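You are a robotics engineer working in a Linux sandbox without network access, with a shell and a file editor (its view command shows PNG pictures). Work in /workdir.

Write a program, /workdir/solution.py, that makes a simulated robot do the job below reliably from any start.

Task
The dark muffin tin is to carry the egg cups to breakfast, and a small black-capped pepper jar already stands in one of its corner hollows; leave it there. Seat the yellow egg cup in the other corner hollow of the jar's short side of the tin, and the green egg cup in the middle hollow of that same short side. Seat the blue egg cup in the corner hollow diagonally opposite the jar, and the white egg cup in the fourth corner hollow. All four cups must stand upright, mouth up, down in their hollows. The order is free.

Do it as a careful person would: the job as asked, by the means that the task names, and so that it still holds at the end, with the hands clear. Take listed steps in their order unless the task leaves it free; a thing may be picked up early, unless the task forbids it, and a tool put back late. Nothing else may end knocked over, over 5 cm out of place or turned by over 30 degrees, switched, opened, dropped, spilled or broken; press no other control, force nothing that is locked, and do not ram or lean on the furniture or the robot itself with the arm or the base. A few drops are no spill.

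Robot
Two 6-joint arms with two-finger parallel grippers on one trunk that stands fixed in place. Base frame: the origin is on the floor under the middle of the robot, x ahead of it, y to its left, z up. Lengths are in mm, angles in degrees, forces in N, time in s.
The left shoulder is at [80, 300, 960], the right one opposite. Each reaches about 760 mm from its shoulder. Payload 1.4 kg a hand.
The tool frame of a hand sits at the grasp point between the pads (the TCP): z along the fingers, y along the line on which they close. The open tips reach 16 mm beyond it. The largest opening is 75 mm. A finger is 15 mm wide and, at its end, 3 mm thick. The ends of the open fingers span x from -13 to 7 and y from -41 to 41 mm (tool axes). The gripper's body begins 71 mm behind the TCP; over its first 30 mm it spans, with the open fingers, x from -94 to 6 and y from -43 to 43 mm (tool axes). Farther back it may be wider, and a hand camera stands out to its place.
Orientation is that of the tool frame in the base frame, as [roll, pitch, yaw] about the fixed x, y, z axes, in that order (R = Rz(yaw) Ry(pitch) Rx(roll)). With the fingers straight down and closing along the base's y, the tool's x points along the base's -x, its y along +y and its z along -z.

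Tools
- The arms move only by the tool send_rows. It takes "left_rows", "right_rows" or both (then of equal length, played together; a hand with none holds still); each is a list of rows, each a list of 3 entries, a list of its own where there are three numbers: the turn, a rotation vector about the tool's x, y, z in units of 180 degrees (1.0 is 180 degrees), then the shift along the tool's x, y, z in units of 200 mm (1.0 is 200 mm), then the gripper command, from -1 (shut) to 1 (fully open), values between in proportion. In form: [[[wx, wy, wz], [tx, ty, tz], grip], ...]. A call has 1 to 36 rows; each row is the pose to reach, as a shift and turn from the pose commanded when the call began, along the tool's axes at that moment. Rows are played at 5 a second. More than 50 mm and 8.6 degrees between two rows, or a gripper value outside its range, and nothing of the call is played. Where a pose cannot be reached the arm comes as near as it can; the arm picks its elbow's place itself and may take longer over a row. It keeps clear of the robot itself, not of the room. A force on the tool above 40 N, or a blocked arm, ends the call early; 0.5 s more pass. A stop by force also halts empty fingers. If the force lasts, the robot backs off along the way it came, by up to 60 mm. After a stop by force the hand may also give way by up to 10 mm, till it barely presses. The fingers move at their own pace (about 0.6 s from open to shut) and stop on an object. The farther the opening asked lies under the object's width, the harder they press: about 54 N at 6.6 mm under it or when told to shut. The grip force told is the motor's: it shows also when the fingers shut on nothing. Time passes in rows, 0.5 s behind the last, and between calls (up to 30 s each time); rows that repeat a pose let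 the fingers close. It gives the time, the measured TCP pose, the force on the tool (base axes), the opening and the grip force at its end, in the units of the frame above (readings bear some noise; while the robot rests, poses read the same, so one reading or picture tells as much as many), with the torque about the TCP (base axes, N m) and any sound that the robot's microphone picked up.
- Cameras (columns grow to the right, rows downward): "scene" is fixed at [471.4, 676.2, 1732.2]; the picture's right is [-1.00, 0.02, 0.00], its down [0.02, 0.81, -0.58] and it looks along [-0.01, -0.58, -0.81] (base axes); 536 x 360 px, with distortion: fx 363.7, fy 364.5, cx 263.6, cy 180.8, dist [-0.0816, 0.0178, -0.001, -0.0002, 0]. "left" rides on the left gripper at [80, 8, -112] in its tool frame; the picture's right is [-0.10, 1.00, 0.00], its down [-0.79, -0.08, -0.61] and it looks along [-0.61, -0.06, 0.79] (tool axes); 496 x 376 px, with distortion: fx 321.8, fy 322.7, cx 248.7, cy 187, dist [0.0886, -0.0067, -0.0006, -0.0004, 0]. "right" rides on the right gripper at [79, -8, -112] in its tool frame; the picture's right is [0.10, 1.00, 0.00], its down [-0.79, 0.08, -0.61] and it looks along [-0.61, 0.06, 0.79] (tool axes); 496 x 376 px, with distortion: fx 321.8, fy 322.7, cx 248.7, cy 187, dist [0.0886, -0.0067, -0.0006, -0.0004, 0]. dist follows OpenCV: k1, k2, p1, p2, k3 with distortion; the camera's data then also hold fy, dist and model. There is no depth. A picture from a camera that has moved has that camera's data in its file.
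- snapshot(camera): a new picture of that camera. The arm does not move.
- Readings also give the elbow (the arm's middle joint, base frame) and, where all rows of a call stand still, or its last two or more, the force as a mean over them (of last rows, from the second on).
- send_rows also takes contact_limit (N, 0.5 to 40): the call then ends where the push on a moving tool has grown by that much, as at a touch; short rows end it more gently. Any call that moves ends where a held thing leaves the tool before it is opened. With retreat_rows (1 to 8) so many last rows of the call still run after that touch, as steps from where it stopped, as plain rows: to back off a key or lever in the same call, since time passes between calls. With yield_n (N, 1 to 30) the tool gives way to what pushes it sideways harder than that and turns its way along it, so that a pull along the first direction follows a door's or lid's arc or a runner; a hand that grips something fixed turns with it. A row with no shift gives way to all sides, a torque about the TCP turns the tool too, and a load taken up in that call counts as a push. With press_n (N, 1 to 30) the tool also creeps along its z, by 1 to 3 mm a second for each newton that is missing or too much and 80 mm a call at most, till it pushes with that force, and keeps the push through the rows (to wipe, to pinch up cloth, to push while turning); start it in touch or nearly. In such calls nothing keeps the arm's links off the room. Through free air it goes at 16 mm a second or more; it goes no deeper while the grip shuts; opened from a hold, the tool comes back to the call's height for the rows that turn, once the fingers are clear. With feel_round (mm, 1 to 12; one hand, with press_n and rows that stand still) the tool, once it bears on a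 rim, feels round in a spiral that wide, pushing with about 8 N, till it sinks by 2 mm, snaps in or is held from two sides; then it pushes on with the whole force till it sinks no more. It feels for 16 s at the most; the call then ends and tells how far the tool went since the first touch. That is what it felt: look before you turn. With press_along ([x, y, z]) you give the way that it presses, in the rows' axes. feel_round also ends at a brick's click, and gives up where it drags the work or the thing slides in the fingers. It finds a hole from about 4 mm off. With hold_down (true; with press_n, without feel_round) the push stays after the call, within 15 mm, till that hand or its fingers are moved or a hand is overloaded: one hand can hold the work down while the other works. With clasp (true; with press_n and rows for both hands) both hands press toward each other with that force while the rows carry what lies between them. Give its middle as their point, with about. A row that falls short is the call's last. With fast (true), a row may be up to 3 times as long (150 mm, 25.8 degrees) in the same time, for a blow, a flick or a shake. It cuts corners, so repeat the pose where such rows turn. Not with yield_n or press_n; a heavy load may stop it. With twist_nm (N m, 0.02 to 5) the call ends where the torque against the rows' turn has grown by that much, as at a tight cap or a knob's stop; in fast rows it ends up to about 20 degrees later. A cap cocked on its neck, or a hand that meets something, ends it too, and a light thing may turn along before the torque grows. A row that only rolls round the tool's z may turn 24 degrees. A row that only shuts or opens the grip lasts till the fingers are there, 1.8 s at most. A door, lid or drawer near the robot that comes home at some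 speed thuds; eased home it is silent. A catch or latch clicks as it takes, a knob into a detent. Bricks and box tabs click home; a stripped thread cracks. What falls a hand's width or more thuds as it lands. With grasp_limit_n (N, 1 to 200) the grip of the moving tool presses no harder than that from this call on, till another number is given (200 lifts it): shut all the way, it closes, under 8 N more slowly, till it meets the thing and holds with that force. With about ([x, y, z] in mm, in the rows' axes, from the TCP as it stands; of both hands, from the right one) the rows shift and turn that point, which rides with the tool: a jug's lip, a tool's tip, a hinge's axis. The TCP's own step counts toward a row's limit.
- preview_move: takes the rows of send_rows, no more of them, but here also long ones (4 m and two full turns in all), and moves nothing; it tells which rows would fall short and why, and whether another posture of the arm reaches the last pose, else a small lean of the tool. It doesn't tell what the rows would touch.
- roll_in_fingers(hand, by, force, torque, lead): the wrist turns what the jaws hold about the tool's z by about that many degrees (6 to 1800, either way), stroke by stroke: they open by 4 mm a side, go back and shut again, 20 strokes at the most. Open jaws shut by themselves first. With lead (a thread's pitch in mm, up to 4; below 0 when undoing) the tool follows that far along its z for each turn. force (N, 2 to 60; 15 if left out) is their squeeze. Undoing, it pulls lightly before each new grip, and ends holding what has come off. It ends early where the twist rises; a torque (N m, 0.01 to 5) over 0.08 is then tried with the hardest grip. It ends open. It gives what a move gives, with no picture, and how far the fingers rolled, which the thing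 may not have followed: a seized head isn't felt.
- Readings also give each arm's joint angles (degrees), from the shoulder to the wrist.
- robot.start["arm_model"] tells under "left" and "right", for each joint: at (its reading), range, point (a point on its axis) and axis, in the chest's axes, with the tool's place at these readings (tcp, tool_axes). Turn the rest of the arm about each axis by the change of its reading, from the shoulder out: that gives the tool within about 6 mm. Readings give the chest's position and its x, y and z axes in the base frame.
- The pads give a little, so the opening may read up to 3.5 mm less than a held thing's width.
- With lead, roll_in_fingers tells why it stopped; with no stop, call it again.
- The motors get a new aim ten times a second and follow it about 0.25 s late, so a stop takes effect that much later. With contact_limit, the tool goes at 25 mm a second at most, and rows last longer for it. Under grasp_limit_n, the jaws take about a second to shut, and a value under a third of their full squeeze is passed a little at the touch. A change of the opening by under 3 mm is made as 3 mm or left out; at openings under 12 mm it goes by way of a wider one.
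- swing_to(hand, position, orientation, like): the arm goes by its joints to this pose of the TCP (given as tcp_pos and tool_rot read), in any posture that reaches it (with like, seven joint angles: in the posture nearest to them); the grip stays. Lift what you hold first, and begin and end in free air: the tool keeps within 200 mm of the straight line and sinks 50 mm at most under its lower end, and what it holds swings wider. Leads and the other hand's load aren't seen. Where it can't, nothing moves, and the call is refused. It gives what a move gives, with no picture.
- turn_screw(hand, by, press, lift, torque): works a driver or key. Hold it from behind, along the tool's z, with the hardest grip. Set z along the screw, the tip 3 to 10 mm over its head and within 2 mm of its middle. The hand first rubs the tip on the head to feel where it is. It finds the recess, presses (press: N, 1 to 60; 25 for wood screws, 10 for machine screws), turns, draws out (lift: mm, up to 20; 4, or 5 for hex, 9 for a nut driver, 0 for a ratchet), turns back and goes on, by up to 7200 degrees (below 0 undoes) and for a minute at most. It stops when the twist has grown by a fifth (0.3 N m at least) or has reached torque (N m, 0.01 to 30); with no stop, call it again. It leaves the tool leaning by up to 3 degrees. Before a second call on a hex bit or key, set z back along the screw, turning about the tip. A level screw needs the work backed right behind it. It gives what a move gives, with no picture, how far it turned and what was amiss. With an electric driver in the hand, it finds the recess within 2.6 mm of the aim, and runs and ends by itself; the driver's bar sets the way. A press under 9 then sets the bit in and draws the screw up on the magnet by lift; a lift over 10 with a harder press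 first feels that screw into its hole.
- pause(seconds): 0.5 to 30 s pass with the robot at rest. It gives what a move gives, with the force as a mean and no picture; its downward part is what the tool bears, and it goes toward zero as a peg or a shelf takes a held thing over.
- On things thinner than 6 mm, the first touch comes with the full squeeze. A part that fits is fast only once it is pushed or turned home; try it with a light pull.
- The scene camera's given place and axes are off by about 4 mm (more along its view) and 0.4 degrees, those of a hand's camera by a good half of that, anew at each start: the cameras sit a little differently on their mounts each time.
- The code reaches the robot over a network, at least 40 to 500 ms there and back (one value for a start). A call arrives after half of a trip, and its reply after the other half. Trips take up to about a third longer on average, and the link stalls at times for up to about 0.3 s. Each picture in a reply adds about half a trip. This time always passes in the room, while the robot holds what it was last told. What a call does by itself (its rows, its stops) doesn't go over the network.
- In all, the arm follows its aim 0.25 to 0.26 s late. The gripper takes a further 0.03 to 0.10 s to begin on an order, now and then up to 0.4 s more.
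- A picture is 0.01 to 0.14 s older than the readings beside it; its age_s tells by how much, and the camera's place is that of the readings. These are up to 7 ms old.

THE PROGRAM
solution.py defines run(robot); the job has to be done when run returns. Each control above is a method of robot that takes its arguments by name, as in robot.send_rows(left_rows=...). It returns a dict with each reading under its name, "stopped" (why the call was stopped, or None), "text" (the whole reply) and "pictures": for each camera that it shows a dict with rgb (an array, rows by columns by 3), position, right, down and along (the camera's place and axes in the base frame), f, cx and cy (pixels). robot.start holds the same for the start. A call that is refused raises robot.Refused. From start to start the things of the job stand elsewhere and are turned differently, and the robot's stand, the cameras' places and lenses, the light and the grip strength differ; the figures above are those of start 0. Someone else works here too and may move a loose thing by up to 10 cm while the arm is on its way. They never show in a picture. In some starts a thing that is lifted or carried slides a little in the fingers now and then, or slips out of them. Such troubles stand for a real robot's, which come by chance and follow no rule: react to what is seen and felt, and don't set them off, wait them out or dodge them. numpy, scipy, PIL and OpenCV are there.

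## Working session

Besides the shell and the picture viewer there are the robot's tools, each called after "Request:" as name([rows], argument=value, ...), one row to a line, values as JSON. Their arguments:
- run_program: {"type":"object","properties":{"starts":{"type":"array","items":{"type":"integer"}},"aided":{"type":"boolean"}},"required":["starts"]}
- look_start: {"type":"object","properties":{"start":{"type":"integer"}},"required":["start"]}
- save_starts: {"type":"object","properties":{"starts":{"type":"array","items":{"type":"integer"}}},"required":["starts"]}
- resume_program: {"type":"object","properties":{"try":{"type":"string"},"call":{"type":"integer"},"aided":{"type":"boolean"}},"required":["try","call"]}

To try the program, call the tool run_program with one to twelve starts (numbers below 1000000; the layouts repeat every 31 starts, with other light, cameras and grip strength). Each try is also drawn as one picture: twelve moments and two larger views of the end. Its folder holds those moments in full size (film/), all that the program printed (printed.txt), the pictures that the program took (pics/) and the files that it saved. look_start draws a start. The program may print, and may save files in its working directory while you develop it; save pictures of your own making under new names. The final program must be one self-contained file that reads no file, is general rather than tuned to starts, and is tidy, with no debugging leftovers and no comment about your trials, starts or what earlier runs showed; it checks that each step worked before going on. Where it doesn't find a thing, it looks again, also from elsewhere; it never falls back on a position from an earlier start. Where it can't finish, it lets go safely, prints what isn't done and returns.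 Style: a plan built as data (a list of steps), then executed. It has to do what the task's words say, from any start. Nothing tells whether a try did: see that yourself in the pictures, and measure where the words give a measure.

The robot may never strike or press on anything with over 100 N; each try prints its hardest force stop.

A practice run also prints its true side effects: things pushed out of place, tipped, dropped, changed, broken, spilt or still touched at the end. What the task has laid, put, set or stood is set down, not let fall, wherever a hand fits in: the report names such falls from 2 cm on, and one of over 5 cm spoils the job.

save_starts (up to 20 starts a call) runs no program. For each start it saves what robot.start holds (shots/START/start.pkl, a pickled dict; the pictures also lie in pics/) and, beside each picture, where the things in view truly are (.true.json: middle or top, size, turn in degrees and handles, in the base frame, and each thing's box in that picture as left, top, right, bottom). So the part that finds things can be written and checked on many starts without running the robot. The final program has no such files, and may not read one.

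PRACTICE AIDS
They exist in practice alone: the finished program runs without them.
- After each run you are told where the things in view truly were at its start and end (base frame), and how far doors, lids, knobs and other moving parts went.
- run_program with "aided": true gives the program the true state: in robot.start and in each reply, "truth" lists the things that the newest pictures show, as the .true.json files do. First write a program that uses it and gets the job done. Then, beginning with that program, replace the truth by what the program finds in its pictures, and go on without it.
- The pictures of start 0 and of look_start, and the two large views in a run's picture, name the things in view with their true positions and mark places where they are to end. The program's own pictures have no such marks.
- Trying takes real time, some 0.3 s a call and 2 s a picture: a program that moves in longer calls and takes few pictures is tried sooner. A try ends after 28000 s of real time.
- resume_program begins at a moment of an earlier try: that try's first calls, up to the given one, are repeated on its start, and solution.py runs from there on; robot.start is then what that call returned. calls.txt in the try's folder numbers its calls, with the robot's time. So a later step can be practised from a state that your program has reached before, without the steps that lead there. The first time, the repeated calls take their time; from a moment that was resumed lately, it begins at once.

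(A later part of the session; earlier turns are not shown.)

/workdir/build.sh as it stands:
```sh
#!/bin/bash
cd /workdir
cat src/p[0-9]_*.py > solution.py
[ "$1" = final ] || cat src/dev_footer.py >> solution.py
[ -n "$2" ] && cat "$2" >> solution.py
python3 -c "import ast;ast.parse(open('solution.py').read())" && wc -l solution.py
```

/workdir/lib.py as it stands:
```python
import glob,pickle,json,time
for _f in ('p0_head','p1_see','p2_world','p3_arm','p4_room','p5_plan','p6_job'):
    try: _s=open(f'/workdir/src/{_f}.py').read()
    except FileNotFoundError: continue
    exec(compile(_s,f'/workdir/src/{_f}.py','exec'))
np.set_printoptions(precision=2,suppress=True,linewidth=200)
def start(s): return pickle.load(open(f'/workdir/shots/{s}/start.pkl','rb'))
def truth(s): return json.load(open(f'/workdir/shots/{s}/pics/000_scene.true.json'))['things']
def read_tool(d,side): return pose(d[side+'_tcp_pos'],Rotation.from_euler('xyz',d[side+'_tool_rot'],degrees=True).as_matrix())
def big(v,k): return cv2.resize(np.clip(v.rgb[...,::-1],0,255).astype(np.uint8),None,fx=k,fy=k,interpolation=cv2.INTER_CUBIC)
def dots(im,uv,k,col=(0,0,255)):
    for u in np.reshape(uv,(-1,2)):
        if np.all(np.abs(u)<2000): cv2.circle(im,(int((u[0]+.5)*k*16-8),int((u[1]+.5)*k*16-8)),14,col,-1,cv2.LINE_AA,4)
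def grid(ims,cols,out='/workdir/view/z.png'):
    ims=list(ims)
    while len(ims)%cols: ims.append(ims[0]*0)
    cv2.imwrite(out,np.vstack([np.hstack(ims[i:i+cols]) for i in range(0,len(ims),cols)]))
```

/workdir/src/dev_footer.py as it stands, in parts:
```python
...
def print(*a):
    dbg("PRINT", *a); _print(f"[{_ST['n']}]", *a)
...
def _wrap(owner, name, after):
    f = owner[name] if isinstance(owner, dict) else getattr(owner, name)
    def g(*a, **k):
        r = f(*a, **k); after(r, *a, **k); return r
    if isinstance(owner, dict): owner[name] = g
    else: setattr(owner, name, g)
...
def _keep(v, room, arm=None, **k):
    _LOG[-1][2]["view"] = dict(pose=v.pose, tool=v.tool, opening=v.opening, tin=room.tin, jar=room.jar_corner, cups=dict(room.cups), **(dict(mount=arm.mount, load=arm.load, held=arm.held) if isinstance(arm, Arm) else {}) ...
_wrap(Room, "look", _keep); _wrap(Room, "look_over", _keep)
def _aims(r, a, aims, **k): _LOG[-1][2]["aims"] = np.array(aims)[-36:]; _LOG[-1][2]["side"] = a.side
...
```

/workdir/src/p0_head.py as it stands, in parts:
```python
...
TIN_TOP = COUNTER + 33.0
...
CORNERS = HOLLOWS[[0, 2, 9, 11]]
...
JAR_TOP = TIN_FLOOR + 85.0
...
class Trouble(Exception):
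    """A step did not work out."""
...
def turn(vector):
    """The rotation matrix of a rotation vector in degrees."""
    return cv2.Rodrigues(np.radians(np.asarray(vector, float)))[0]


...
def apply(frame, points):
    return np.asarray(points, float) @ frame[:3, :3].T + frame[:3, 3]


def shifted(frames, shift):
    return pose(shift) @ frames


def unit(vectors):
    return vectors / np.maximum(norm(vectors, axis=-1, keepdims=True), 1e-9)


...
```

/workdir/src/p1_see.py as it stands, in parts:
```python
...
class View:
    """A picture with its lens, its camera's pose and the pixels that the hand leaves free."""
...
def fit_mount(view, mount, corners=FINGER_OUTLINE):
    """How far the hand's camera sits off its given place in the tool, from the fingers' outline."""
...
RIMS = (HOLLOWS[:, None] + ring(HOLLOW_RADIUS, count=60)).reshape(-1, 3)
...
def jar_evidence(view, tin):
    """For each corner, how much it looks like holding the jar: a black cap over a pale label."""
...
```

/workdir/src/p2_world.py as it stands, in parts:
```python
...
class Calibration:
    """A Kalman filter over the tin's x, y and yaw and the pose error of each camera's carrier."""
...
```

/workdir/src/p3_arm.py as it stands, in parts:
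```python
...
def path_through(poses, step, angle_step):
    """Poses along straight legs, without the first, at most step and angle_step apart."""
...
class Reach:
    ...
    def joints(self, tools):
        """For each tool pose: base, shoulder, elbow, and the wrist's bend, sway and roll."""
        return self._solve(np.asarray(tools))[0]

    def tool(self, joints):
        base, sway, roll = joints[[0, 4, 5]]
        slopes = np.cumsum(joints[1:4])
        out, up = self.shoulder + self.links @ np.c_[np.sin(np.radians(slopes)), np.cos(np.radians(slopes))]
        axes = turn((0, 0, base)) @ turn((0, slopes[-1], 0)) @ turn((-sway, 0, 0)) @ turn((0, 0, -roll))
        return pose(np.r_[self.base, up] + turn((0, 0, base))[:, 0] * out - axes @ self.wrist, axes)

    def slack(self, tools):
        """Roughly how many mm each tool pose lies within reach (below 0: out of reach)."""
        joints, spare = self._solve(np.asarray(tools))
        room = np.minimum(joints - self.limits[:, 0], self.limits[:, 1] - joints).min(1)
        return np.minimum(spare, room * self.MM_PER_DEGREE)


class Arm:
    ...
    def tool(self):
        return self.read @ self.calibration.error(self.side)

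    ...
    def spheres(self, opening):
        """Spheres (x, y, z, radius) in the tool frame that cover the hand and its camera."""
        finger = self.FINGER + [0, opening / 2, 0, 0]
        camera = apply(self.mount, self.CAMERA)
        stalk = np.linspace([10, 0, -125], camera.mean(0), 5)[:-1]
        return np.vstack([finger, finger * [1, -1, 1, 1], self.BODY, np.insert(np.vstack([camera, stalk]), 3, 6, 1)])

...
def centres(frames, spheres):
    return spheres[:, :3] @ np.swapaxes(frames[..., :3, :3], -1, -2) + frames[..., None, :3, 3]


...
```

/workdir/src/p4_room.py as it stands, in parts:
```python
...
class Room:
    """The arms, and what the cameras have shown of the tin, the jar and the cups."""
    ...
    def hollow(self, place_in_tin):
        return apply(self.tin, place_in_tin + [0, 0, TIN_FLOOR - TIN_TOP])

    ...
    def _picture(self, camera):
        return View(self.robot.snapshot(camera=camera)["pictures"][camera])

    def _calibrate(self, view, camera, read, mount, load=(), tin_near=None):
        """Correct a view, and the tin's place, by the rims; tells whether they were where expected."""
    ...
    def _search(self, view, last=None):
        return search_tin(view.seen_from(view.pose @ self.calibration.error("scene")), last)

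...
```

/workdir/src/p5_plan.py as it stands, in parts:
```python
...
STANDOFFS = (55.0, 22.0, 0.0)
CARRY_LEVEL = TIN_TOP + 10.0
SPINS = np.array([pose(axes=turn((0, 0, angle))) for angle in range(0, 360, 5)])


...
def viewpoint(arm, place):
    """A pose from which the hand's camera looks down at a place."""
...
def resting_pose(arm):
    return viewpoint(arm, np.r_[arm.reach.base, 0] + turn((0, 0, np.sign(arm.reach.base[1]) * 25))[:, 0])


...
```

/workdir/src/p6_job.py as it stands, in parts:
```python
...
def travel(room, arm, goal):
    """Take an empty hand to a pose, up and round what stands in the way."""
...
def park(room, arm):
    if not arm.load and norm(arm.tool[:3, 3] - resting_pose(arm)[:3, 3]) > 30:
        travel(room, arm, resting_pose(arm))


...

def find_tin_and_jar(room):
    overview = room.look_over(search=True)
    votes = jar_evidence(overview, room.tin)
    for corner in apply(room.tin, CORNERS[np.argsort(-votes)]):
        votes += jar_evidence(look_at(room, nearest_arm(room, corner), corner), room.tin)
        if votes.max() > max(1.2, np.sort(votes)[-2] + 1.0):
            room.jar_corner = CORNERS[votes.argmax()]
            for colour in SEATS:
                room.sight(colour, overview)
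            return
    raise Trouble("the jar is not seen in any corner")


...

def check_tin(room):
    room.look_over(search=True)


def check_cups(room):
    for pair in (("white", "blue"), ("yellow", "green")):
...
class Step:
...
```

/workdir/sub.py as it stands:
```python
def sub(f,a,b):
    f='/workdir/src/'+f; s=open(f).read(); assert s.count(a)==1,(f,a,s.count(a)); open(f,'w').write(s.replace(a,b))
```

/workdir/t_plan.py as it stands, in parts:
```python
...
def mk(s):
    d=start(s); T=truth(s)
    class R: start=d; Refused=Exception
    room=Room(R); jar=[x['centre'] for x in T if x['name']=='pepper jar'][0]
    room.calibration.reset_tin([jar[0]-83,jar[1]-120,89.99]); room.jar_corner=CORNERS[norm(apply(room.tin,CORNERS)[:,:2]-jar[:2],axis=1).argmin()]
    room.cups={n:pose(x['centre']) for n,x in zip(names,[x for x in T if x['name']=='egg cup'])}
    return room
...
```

```bash
cd /workdir && python3 - <<'E'
from lib import *
import os
np.set_printoptions(precision=0)
for s in sorted(map(int,os.listdir('shots')),key=lambda s:(s%31,s)):
    p=start(s)['pictures']['scene']; jar=[x['centre'] for x in truth(s) if x['name']=='pepper jar']
    print(s%31,s,np.array(p['position']),round(p['f']),np.array(jar[0][:2]) if jar else None,end=' | ' )
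    if s>30 or s%2: print()
E
```

```text
0 0 [ 471.  676. 1732.] 364 [643. 300.] | 0 31 [ 369. -602. 1642.] 450 [643. 300.] | 
0 62 [ 202.  578. 1755.] 408 [643. 300.] | 
0 93 [ 381.  765. 1633.] 372 [643. 300.] | 
1 1 [   7. -696. 1988.] 450 [593. 150.] | 
2 2 [ 356. -711. 1658.] 446 [593.  50.] | 3 3 [ 257.  576. 1647.] 432 [643.  50.] | 
4 4 [ 386. -588. 1668.] 405 [643.  50.] | 5 5 [ 414.  693. 1516.] 435 [643.  50.] | 
6 6 [ 491. -523. 1713.] 397 [643. 100.] | 7 7 [ 241. 1303. 1960.] 450 [643. 100.] | 
8 8 [ 178.  599. 1659.] 319 [593. 100.] | 9 9 [ 435.  484. 1743.] 377 [643. 100.] | 
10 10 [ 339.  766. 1937.] 450 [643. 100.] | 11 11 [ 212.  137. 1905.] 346 [593. 100.] | 
12 12 [ 329.  588. 1656.] 419 [643.  50.] | 13 13 [ 416.  606. 1613.] 367 [643. 100.] | 
14 14 [ 476.  704. 1491.] 380 [643. 150.] | 15 15 [ 312. -709. 1508.] 416 [643.  50.] | 
15 201 [ 333.  972. 1710.] 450 [643.  50.] | 
16 16 [ 463.  499. 1755.] 387 [643.  50.] | 16 202 [ 210.  429. 1757.] 413 [643.  50.] | 
17 17 [ 339.  536. 1677.] 387 [643. 100.] | 
17 203 [ 429.  477. 1734.] 369 [643. 100.] | 
18 18 [  11. -478. 1692.] 342 [593. 150.] | 18 204 [ 123. -769. 1978.] 450 [593. 150.] | 
19 19 [ 318.  482. 1715.] 394 [643. 100.] | 
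19 205 [ 484.  547. 1671.] 391 [643. 100.] | 
20 20 [ 296. 1022. 1644.] 450 [643. 150.] | 20 206 [  76.  346. 1722.] 450 [643. 150.] | 
21 21 [ 242. 1058. 2150.] 450 [593.  50.] | 
21 207 [ 460.  561. 1593.] 369 [593.  50.] | 
22 22 [ 352.  698. 1998.] 450 [643. 100.] | 22 208 [ 316. -582. 1629.] 415 [643. 100.] | 
23 23 [   3.  589. 1983.] 450 [643. 100.] | 
23 209 [ 423. -600. 1634.] 405 [643. 100.] | 
24 24 [ 350.  608. 1618.] 410 [643.  50.] | 24 210 [ 234.  438. 1741.] 391 [643.  50.] | 
25 25 [ 122. -474. 1654.] 337 [643. 150.] | 
25 211 [ 126. -733. 1920.] 450 [643. 150.] | 
26 26 [ 502.  671. 1516.] 385 [643. 100.] | 26 212 [ 418.  519. 1690.] 361 [643. 100.] | 
27 27 [  79.  373. 1712.] 450 [643. 100.] | 
27 213 [ 459.  610. 1633.] 387 [643. 100.] | 
28 28 [ 182.  475. 1680.] 426 [643. 100.] | 28 214 [ 251.  678. 1494.] 418 [643. 100.] | 
29 29 [ 436.  793. 1923.] 450 [643. 100.] | 
30 30 [ 160. -617. 1639.] 331 [593. 150.] | 30 61 [ 510.  702. 1574.] 378 [593. 150.] | 
30 92 [ 244. -496. 1769.] 450 [593. 150.] | 
30 123 [ 400. -981. 1801.] 450 [593. 150.] | 
```

```bash
cd /workdir && cat > t_hide.py <<'E'
from t_plan import mk
from lib import *
import os
S=sorted(map(int,os.listdir('shots'))); cams=np.array([start(s)['pictures']['scene']['position'] for s in S])
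rooms=[mk(s) for s in (0,1,2,3,14,19,30)]
print('base',rooms[0].arms[1].reach.base,'limits',rooms[0].arms[1].reach.limits[0])
def body(arm,swing):
    r=arm.reach; t=viewpoint(arm,np.r_[r.base,0]+turn((0,0,np.sign(r.base[1])*swing))[:,0]); j=r.joints([t])[0]
    sl=np.radians(np.cumsum(j[1:4])); P=r.shoulder+np.vstack([[0,0],np.cumsum(r.links[:,None]*np.c_[np.sin(sl),np.cos(sl)],0)])
    P=np.c_[r.base+P[:,:1]*turn((0,0,j[0]))[:2,0],P[:,1]]
    pts=np.vstack([np.linspace(a,b,12) for a,b in zip(P,P[1:])]); sp=arm.spheres(62)
    return np.vstack([np.c_[pts,np.full(len(pts),48)],np.c_[centres(t,sp),sp[:,3]]]),t,P
def hidden(cam,pts,B):
    d=unit(pts-cam); rel=B[:,:3]-cam; along=d@rel.T
    return (np.sqrt(np.maximum((rel**2).sum(1)-along**2,0))<B[:,3]).any(1)
for swing in (25,40,55,70,85):
    tin=[];cup=[]
    for room in rooms:
        B=np.vstack([body(a,swing)[0] for a in room.arms])
        for c in cams:
            tin.append(hidden(c,apply(room.tin,RIMS[::10]),B).mean()); cup.append(hidden(c,np.array([p[:3,3] for p in room.cups.values()]),B).any())
    b,t,P=body(rooms[0].arms[1],swing)
    print(swing,'tin hidden: max %.2f, share>10%% %.3f'%(max(tin),np.mean(np.array(tin)>.1)),'some cup hidden %.3f'%np.mean(cup),'tcp',t[:3,3].round(),'elbow',P[1].round(),'slack',rooms[0].arms[1].reach.slack([t]))
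E
python3 t_hide.py; grep -n "resting_pose\|park(\|withdraw\|look_over" src/p*.py
```

```text
base [  60.1 -300.1] limits [-160.5  160.5]
25 tin hidden: max 0.15, share>10% 0.006 some cup hidden 0.059 tcp [ 269. -397. 1040.] elbow [  19. -281. 1215.] slack [50.56]
40 tin hidden: max 0.00, share>10% 0.000 some cup hidden 0.003 tcp [ 236. -448. 1040.] elbow [  25. -271. 1215.] slack [50.56]
55 tin hidden: max 0.00, share>10% 0.000 some cup hidden 0.000 tcp [ 192. -489. 1040.] elbow [  34. -263. 1215.] slack [50.56]
70 tin hidden: max 0.00, share>10% 0.000 some cup hidden 0.000 tcp [ 139. -516. 1040.] elbow [  44. -257. 1215.] slack [50.56]
85 tin hidden: max 0.00, share>10% 0.000 some cup hidden 0.000 tcp [  80. -529. 1040.] elbow [  56. -255. 1215.] slack [50.56]
src/p4_room.py:84:    def look_over(self, search=False):
src/p5_plan.py:174:def resting_pose(arm):
src/p6_job.py:37:def park(room, arm):
src/p6_job.py:38:    if not arm.load and norm(arm.tool[:3, 3] - resting_pose(arm)[:3, 3]) > 30:
src/p6_job.py:39:        travel(room, arm, resting_pose(arm))
src/p6_job.py:46:            park(room, other)
src/p6_job.py:58:    withdraw(room)
src/p6_job.py:59:    if room.sight(colour, room.look_over()):
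src/p6_job.py:171:        rest = resting_pose(arm)
src/p6_job.py:177:    overview = room.look_over(search=True)
src/p6_job.py:228:    room.look_over(search=True)
src/p6_job.py:239:def withdraw(room):
src/p6_job.py:241:        park(room, arm)
src/p6_job.py:273:            Step("clear the view", withdraw),
src/p6_job.py:277:            Step("withdraw the hands", withdraw)]
```

```bash
cd /workdir && python3 - <<'E'
from sub import sub
sub('p5_plan.py','''def resting_pose(arm):
    return viewpoint(arm, np.r_[arm.reach.base, 0] + turn((0, 0, np.sign(arm.reach.base[1]) * 25))[:, 0])
''','''def resting_pose(arm, swing=REST_SWING):
    """The hand drawn in and swung out to its side, where it hides nothing from the scene camera."""
    return viewpoint(arm, np.r_[arm.reach.base, 0] + turn((0, 0, np.sign(arm.reach.base[1]) * swing))[:, 0])
''')
sub('p5_plan.py','''CARRY_LEVEL = TIN_TOP + 10.0
''','''CARRY_LEVEL = TIN_TOP + 10.0
REST_SWING = 55.0
''')
sub('p6_job.py','''def park(room, arm):
    if not arm.load and norm(arm.tool[:3, 3] - resting_pose(arm)[:3, 3]) > 30:
        travel(room, arm, resting_pose(arm))
''','''def park(room, arm, swing=REST_SWING):
    rest = resting_pose(arm, swing)
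    if not arm.load and norm(arm.tool[:3, 3] - rest[:3, 3]) > 30:
        travel(room, arm, rest)


def withdraw(room, swing=REST_SWING):
    for arm in room.arms:
        park(room, arm, swing)
''')
sub('p6_job.py','''def withdraw(room):
    for arm in room.arms:
        park(room, arm)


''','')
sub('p6_job.py','''def find_tin_and_jar(room):
    overview = room.look_over(search=True)
''','''def find_tin(room):
    """A view from above in which the tin is found; for a second look the arms swing farther aside."""
    for swing in (REST_SWING, REST_SWING + 30):
        withdraw(room, swing)
        overview = room.search_for_tin()
        if overview is not None:
            return overview
    raise Trouble("the tin is not seen from above")


def find_tin_and_jar(room):
    overview = find_tin(room)
''')
sub('p6_job.py','''def check_tin(room):
    room.look_over(search=True)


''','')
sub('p6_job.py','''            Step("clear the view", withdraw),
            Step("check the tin", check_tin),
''','''            Step("check the tin", find_tin),
''')
sub('p4_room.py','''    def look_over(self, search=False):
        """A view of the scene camera, corrected where it shows the tin; to search, it has to."""
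        view = self._picture("scene")
        found = self._calibrate(view, "scene", view.pose, np.eye(4), tin_near=self._search(view) if search else None)
        if search and not found:
            raise Trouble("the tin is not seen from above")
        return view
''','''    def search_for_tin(self):
        """A corrected view of the scene camera in which the tin was found anew, or None."""
        view = self._picture("scene")
        return view if self._calibrate(view, "scene", view.pose, np.eye(4), tin_near=self._search(view)) else None

    def look_over(self):
        """A view of the scene camera, corrected where it shows the tin."""
        view = self._picture("scene")
        self._calibrate(view, "scene", view.pose, np.eye(4))
        return view
''')
sub('dev_footer.py','_wrap(Room, "look_over", _keep)','_wrap(Room, "look_over", _keep); _wrap(Room, "search_for_tin", lambda v, r: v and _keep(v, r))')
E
cat > t_first.py <<'E'
from lib import *
import os, multiprocessing as mp
def one(s):
    d=start(s)
    class R:
        start=d; Refused=Exception
        @staticmethod
        def snapshot(camera): return d
    room=Room(R); jar=np.array([x['centre'] for x in truth(s%31) if x['name']=='pepper jar'][0])
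    fits=[]; m=Calibration.match
    Calibration.match=lambda *a:(fits.append(m(*a)),fits[-1])[1]
    v=room.search_for_tin(); Calibration.match=m
    o=f'{s:3d} sup {fits[0].support:.2f} x2 {fits[0].surprise:.0f}'
    if v is None: return o+' NOT FOUND'
    e=jar_evidence(v,room.tin); room.jar_corner=CORNERS[e.argmax()]
    o+=f' jar miss {norm(room.hollow(room.jar_corner)[:2]-jar[:2]):.0f} ev {np.sort(e)[::-1][:2]} mounts'
    for a in room.arms:
        f=fit_mount(View(d['pictures'][a.side]),a.given_mount); o+=f' {f.support:.2f}'
        p=path_through([a.tool,shifted(a.tool,[0,0,JAR_TOP-a.tool[2,3]]),resting_pose(a)],10,5); o+=f' (slack {a.reach.slack(p).min():.0f})'
    return o
with mp.Pool(2) as P: print('\n'.join(P.map(one,[s for s in sorted(map(int,os.listdir('shots'))) if s>30])))
E
python3 t_first.py; ./build.sh
```

```text
 31 sup 0.82 x2 0 jar miss 4 ev [ 0.92 -0.51] mounts 0.88 (slack 41) 0.76 (slack 41)
 61 sup 0.75 x2 1 jar miss 3 ev [ 1.3 -0.7] mounts 0.79 (slack 41) 0.82 (slack 40)
 62 sup 0.77 x2 0 jar miss 7 ev [ 1.3  -0.66] mounts 0.86 (slack 41) 0.77 (slack 41)
 92 sup 0.79 x2 1 jar miss 9 ev [ 1.3  -0.39] mounts 0.78 (slack 42) 0.85 (slack 41)
 93 sup 0.81 x2 0 jar miss 4 ev [ 1.3 -0.7] mounts 0.87 (slack 41) 0.88 (slack 41)
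123 sup 0.79 x2 1 jar miss 6 ev [ 1.13 -0.2 ] mounts 0.77 (slack 41) 0.83 (slack 41)
201 sup 0.73 x2 0 jar miss 7 ev [ 1.3  -0.42] mounts 0.88 (slack 41) 0.88 (slack 40)
202 sup 0.75 x2 0 jar miss 7 ev [ 1.3  -0.69] mounts 0.83 (slack 41) 0.93 (slack 40)
203 sup 0.77 x2 1 jar miss 10 ev [ 1.3  -0.48] mounts 0.84 (slack 40) 0.85 (slack 40)
204 sup 0.80 x2 0 jar miss 3 ev [ 1.3  -0.58] mounts 0.76 (slack 41) 0.78 (slack 41)
205 sup 0.77 x2 0 jar miss 4 ev [ 1.3  -0.65] mounts 0.86 (slack 41) 0.86 (slack 41)
206 sup 0.73 x2 0 jar miss 10 ev [ 1.3  -0.63] mounts 0.87 (slack 40) 0.85 (slack 41)
207 sup 0.76 x2 0 jar miss 5 ev [ 1.3 -0.7] mounts 0.85 (slack 40) 0.82 (slack 48)
208 sup 0.78 x2 0 jar miss 7 ev [ 1.3  -0.49] mounts 0.85 (slack 41) 0.87 (slack 41)
209 sup 0.81 x2 1 jar miss 3 ev [ 1.3  -0.46] mounts 0.91 (slack 41) 0.86 (slack 41)
210 sup 0.78 x2 0 jar miss 9 ev [ 1.3 -0.7] mounts 0.83 (slack 41) 0.90 (slack 40)
211 sup 0.79 x2 2 jar miss 9 ev [ 1.3  -0.53] mounts 0.84 (slack 41) 0.89 (slack 41)
212 sup 0.76 x2 0 jar miss 2 ev [ 1.3  -0.64] mounts 0.85 (slack 42) 0.84 (slack 42)
213 sup 0.73 x2 0 jar miss 7 ev [ 1.3  -0.63] mounts 0.88 (slack 38) 0.86 (slack 41)
214 sup 0.73 x2 0 jar miss 3 ev [ 1.3  -0.47] mounts 0.85 (slack 40) 0.91 (slack 41)
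1656 solution.py
```

```bash
cd /workdir && ./build.sh final && awk 'length>120{print FNR": "length}' solution.py; grep -n -i "truth\|debug\|start [0-9]\|trial\b\|pickle\|open(" solution.py | grep -v "trial\.\|trial =" ; sed -n '/^# -* moving about/,$p' solution.py
```

```text
1597 solution.py
# ---------------------------------------------------------------- moving about

FAST, SLOW, GENTLE = 150.0, 80.0, 35.0
GRIP_FORCE = 25.0
HOLDING_OPENINGS = (34.0, 49.0)


def travel(room, arm, goal):
    """Take an empty hand to a pose, up and round what stands in the way."""
    def ways_out(tool):
        inward = np.r_[unit(arm.reach.base - tool[:2, 3]), 0]
        return [[]] + [[shifted(tool, back * inward + [0, 0, up])] for back, up in ((0, 25), (60, 50), (130, 65))]

    routes = []
    for out, back in itertools.product(ways_out(arm.tool), ways_out(goal)):
        routes += [out + back + [goal], by_joints(arm, *(out or [arm.tool]), *(back or [goal])) + [goal]]
    arm.move(best_route(arm, routes, room.obstacles(), arm.spheres(arm.opening)), FAST)


def carry(room, arm, goal):
    """Take a held cup to a pose, low and round what stands in the way."""
    middle, steps = between(arm.tool, goal, 0.5), range(-120, 121, 30)
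    routes = [[goal]] + [[shifted(middle, [x, y, z]), goal] for x in steps for y in steps for z in (0, 15)]
    routes += [by_joints(arm, shifted(arm.tool, [0, 0, z]), shifted(goal, [0, 0, z])) + [goal] for z in (0, 25, 55)]
    load = np.c_[apply(arm.held, CUP_SPHERES[:, :3]), CUP_SPHERES[:, 3]]
    arm.move(best_route(arm, routes, room.obstacles(), np.vstack([arm.spheres(arm.opening), load])), SLOW)


def back_off(arm):
    tool = arm.tool
    ways = [backed(tool, distance) for distance in (STANDOFFS[0], 40.0, 25.0)]
    arm.move([ways[np.argmax(arm.reach.slack(arm.readings(ways)) > 0)]], SLOW)


def park(room, arm, swing=REST_SWING):
    rest = resting_pose(arm, swing)
    if not arm.load and norm(arm.tool[:3, 3] - rest[:3, 3]) > 30:
        travel(room, arm, rest)


def withdraw(room, swing=REST_SWING):
    for arm in room.arms:
        park(room, arm, swing)


def look_at(room, arm, place):
    """Bring one hand over a place, the other out of its way, and look."""
    for other in room.arms:
        if other is not arm:
            park(room, other)
    travel(room, arm, viewpoint(arm, place))
    if arm.opening < WIDE_OPENING - 3:
        arm.set_opening(WIDE_OPENING)
    return room.look(arm)


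# ---------------------------------------------------------------- handling a cup

def places_to_search(room, colour):
    if colour in room.cups:
        yield room.cups[colour][:3, 3]
    withdraw(room)
    if room.sight(colour, room.look_over()):
        yield room.cups[colour][:3, 3]
    yield from apply(room.tin, [[along, 0, 0] for along in (-380, -240, -80, 80, 240, 380)])


def locate(room, colour):
    """Find a cup with a hand's camera; gives that hand's arm."""
    for place in places_to_search(room, colour):
        arm = nearest_arm(room, place, room.seat(colour))
        for _ in range(2):
            view = look_at(room, arm, place)
            if not room.sight(colour, view):
                break
            if norm(room.cups[colour][:2, 3] - place[:2]) < 60:
                room.sight_neighbours(colour, view)
                return arm
            place = room.cups[colour][:3, 3]
        room.cups.pop(colour, None)
    raise Trouble(f"the {colour} cup is not found")


def approach(room, colour, grip):
    """Bring open fingers round a cup, looking at it on the way."""
    arm = grip.arm
    if abs(arm.opening - grip.opening) > 3:
        arm.set_opening(grip.opening)
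    for distance in STANDOFFS:
        expected = room.cups[colour]
        goal = backed(expected @ grip.tool, distance)
        if distance == STANDOFFS[0]:
            travel(room, arm, goal)
        else:
            arm.move([goal], SLOW)
        arm.settle(goal, 3.0 + distance / 10)
        if not room.sight(colour, room.look(arm)):
            raise Trouble(f"the {colour} cup is out of sight")
        if differ(expected, room.cups[colour], 12.0, 15.0):
            raise Trouble(f"the {colour} cup is not as it was")
    arm.settle(room.cups[colour] @ grip.tool, 2.5)


def is_holding(arm):
    return HOLDING_OPENINGS[0] < arm.opening < HOLDING_OPENINGS[1]


def measure_hold(room, arm):
    """Make sure that the hand still has its cup and see how it sits there; tells whether that has changed."""
    if not is_holding(arm):
        raise Trouble(f"the {arm.load} cup is not in the fingers")
    finder, best = room.finder(arm.load, room.look(arm)), None
    for swing in (0, -15, 15, -30, 30):
        seen = finder.fit(arm.tool @ pose(axes=turn((0, swing, 0))) @ arm.held, (4, 4, 4), 8.0)
        if seen and seen.in_view > 0.3 and seen.score > (best.score + 0.05 if best else GOOD_SCORE):
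            best = seen
        if best and best.score > SURE_SCORE:
            break
    before, arm.held = arm.held, inv(arm.tool) @ best.pose if best else arm.held
    return differ(before, arm.held, 8.0, 10.0)


def pick_up(room, colour, grip):
    arm = grip.arm
    approach(room, colour, grip)
    cup = room.cups.pop(colour)
    arm.load, arm.held = colour, inv(arm.tool) @ cup
    arm.set_opening(0.0, grasp_limit_n=GRIP_FORCE)
    if not is_holding(arm):
        raise Trouble(f"the fingers missed the {colour} cup")
    goal = lifted(arm, arm.tool, cup)
    arm.move([goal], SLOW)
    arm.settle(goal, 5.0)


def release(room, arm):
    room.cups[arm.load], arm.load = arm.tool @ arm.held, None
    arm.set_opening(NARROW_OPENING)
    back_off(arm)


def set_down(room, arm, may_seat=True):
    """Carry the held cup to its hollow, or else to a free place, lower it till it stands and let go."""
    colour = arm.load
    measure_hold(room, arm)
    setting = Planner(room, colour).setting(arm, may_seat)

    def cup_goal():
        return resting(room.seat(colour), setting.cup[:3, :3]) if setting.in_hollow else setting.cup

    def tool_goal(height):
        return shifted(cup_goal(), [0, 0, height]) @ inv(arm.held)

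    def check_hold():
        if measure_hold(room, arm):
            raise Trouble(f"the {colour} cup has slid in the fingers")

    carry(room, arm, lifted(arm, tool_goal(0.0), cup_goal()))
    check_hold()
    arm.settle(lifted(arm, tool_goal(0.0), cup_goal()), 4.0)
    arm.move([tool_goal(15.0)], GENTLE)
    check_hold()
    arm.move([tool_goal(-1.0)], GENTLE)
    arm.settle(tool_goal(-1.0), 4.5)
    release(room, arm)


# ---------------------------------------------------------------- the steps

def raise_hands(room):
    for arm in room.arms:
        fit = fit_mount(View(room.robot.start["pictures"][arm.side]), arm.given_mount)
        if fit and fit.support > 0.55:
            arm.mount = shifted(arm.given_mount, fit.values)
        rest = resting_pose(arm)
        arm.move([shifted(arm.tool, [0, 0, max(JAR_TOP - arm.tool[2, 3], 0.0)]), rest], FAST)
        arm.settle(rest, 15.0)


def find_tin(room):
    """A view from above in which the tin is found; for a second look the arms swing farther aside."""
    for swing in (REST_SWING, REST_SWING + 30):
        withdraw(room, swing)
        overview = room.search_for_tin()
        if overview is not None:
            return overview
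    raise Trouble("the tin is not seen from above")


def find_tin_and_jar(room):
    overview = find_tin(room)
    votes = jar_evidence(overview, room.tin)
    for corner in apply(room.tin, CORNERS[np.argsort(-votes)]):
        votes += jar_evidence(look_at(room, nearest_arm(room, corner), corner), room.tin)
        if votes.max() > max(1.2, np.sort(votes)[-2] + 1.0):
            room.jar_corner = CORNERS[votes.argmax()]
            for colour in SEATS:
                room.sight(colour, overview)
            return
    raise Trouble("the jar is not seen in any corner")


def seat_cup(room, colour):
    for _ in range(4):
        arm = next((arm for arm in room.arms if arm.load == colour), None)
        if arm is None:
            if colour in room.seated:
                return
            looker = locate(room, colour)
            if colour in room.seated:
                return
            grip = Planner(room, colour).grip(room.cups[colour])
            arm = grip.arm
            if arm is not looker:
                room.sight(colour, look_at(room, arm, room.cups[colour][:3, 3]))
                grip = Planner(room, colour).grip(room.cups[colour])
                arm = grip.arm
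            pick_up(room, colour, grip)
        set_down(room, arm)
        room.sight(colour, room.look(arm))
    if colour not in room.seated:
        raise Trouble(f"the {colour} cup does not stand in its hollow")


def put_aside(room):
    for arm in room.arms:
        if arm.load:
            set_down(room, arm, may_seat=False)


def let_go(room):
    """Lower a cup that could be put nowhere else onto what lies under it."""
    for arm in room.arms:
        if arm.load:
            cup = arm.tool @ arm.held
            surface = TIN_TOP if room.over_tin(cup[:3, 3]) else COUNTER
            arm.move([shifted(arm.tool, [0, 0, min(surface - apply(cup, CUP)[:, 2].min(), 0.0)])], GENTLE)
            release(room, arm)


def check_cups(room):
    for pair in (("white", "blue"), ("yellow", "green")):
        place = np.mean([room.seat(colour) for colour in pair], 0)
        view = look_at(room, nearest_arm(room, place), place)
        for colour in pair:
            room.sight(colour, view)


def recover(room):
    """After trouble: note a lost cup, and get low hands up and out of the way."""
    for arm in room.arms:
        if arm.load and not is_holding(arm):
            room.cups[arm.load] = resting(np.r_[(arm.tool @ arm.held)[:2, 3], COUNTER])
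            arm.load = None
            arm.set_opening(NARROW_OPENING)
        if arm.load:
            arm.move([lifted(arm, arm.tool, arm.tool @ arm.held)], SLOW)
        elif arm.tool[2, 3] < JAR_TOP - 12:
            back_off(arm)


@dataclass
class Step:
    words: str
    action: object
    arguments: tuple = ()
    tries: int = 3
    needed_by_all: bool = False


def build_plan():
    seating = [Step(f"seat the {colour} cup", seat_cup, (colour,), tries=5) for colour in SEATS]
    free_hands = [Step("put aside what is still held", put_aside), Step("let go", let_go)]
    one_round = [step for seat in seating for step in (seat, *free_hands)]
    return [Step("raise the hands", raise_hands, needed_by_all=True),
            Step("find the tin and the jar", find_tin_and_jar, needed_by_all=True),
            *one_round,
            Step("check the tin", find_tin),
            Step("check the cups", check_cups),
            *one_round,
            Step("withdraw the hands", withdraw)]


def carry_out(room, step):
    for attempt in range(step.tries):
        try:
            if attempt:
                recover(room)
            step.action(room, *step.arguments)
            return True
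        except (Trouble, np.linalg.LinAlgError) as trouble:
            print(f"{step.words}: {trouble}")
    return False


def run(robot):
    room = Room(robot)
    for step in build_plan():
        if not carry_out(room, step):
            carry_out(room, Step("get clear", recover, tries=1))
            if step.needed_by_all:
                break
    undone = [colour for colour in SEATS if colour not in room.seated]
    print("Not done, these cups are not seated: " + ", ".join(undone) if undone else "All four cups are seated.")
```

```bash
cd /workdir && ./build.sh final && wc -l solution.py && python -c "import ast;ast.parse(open('solution.py').read())" && ls runs | tail -12
```

```text
1597 solution.py
1597 solution.py
014_start21
014_start24
014_start25
015_start1
015_start2
015_start26
015_start27
015_start28
015_start29
015_start3
015_start30
015_start5
```

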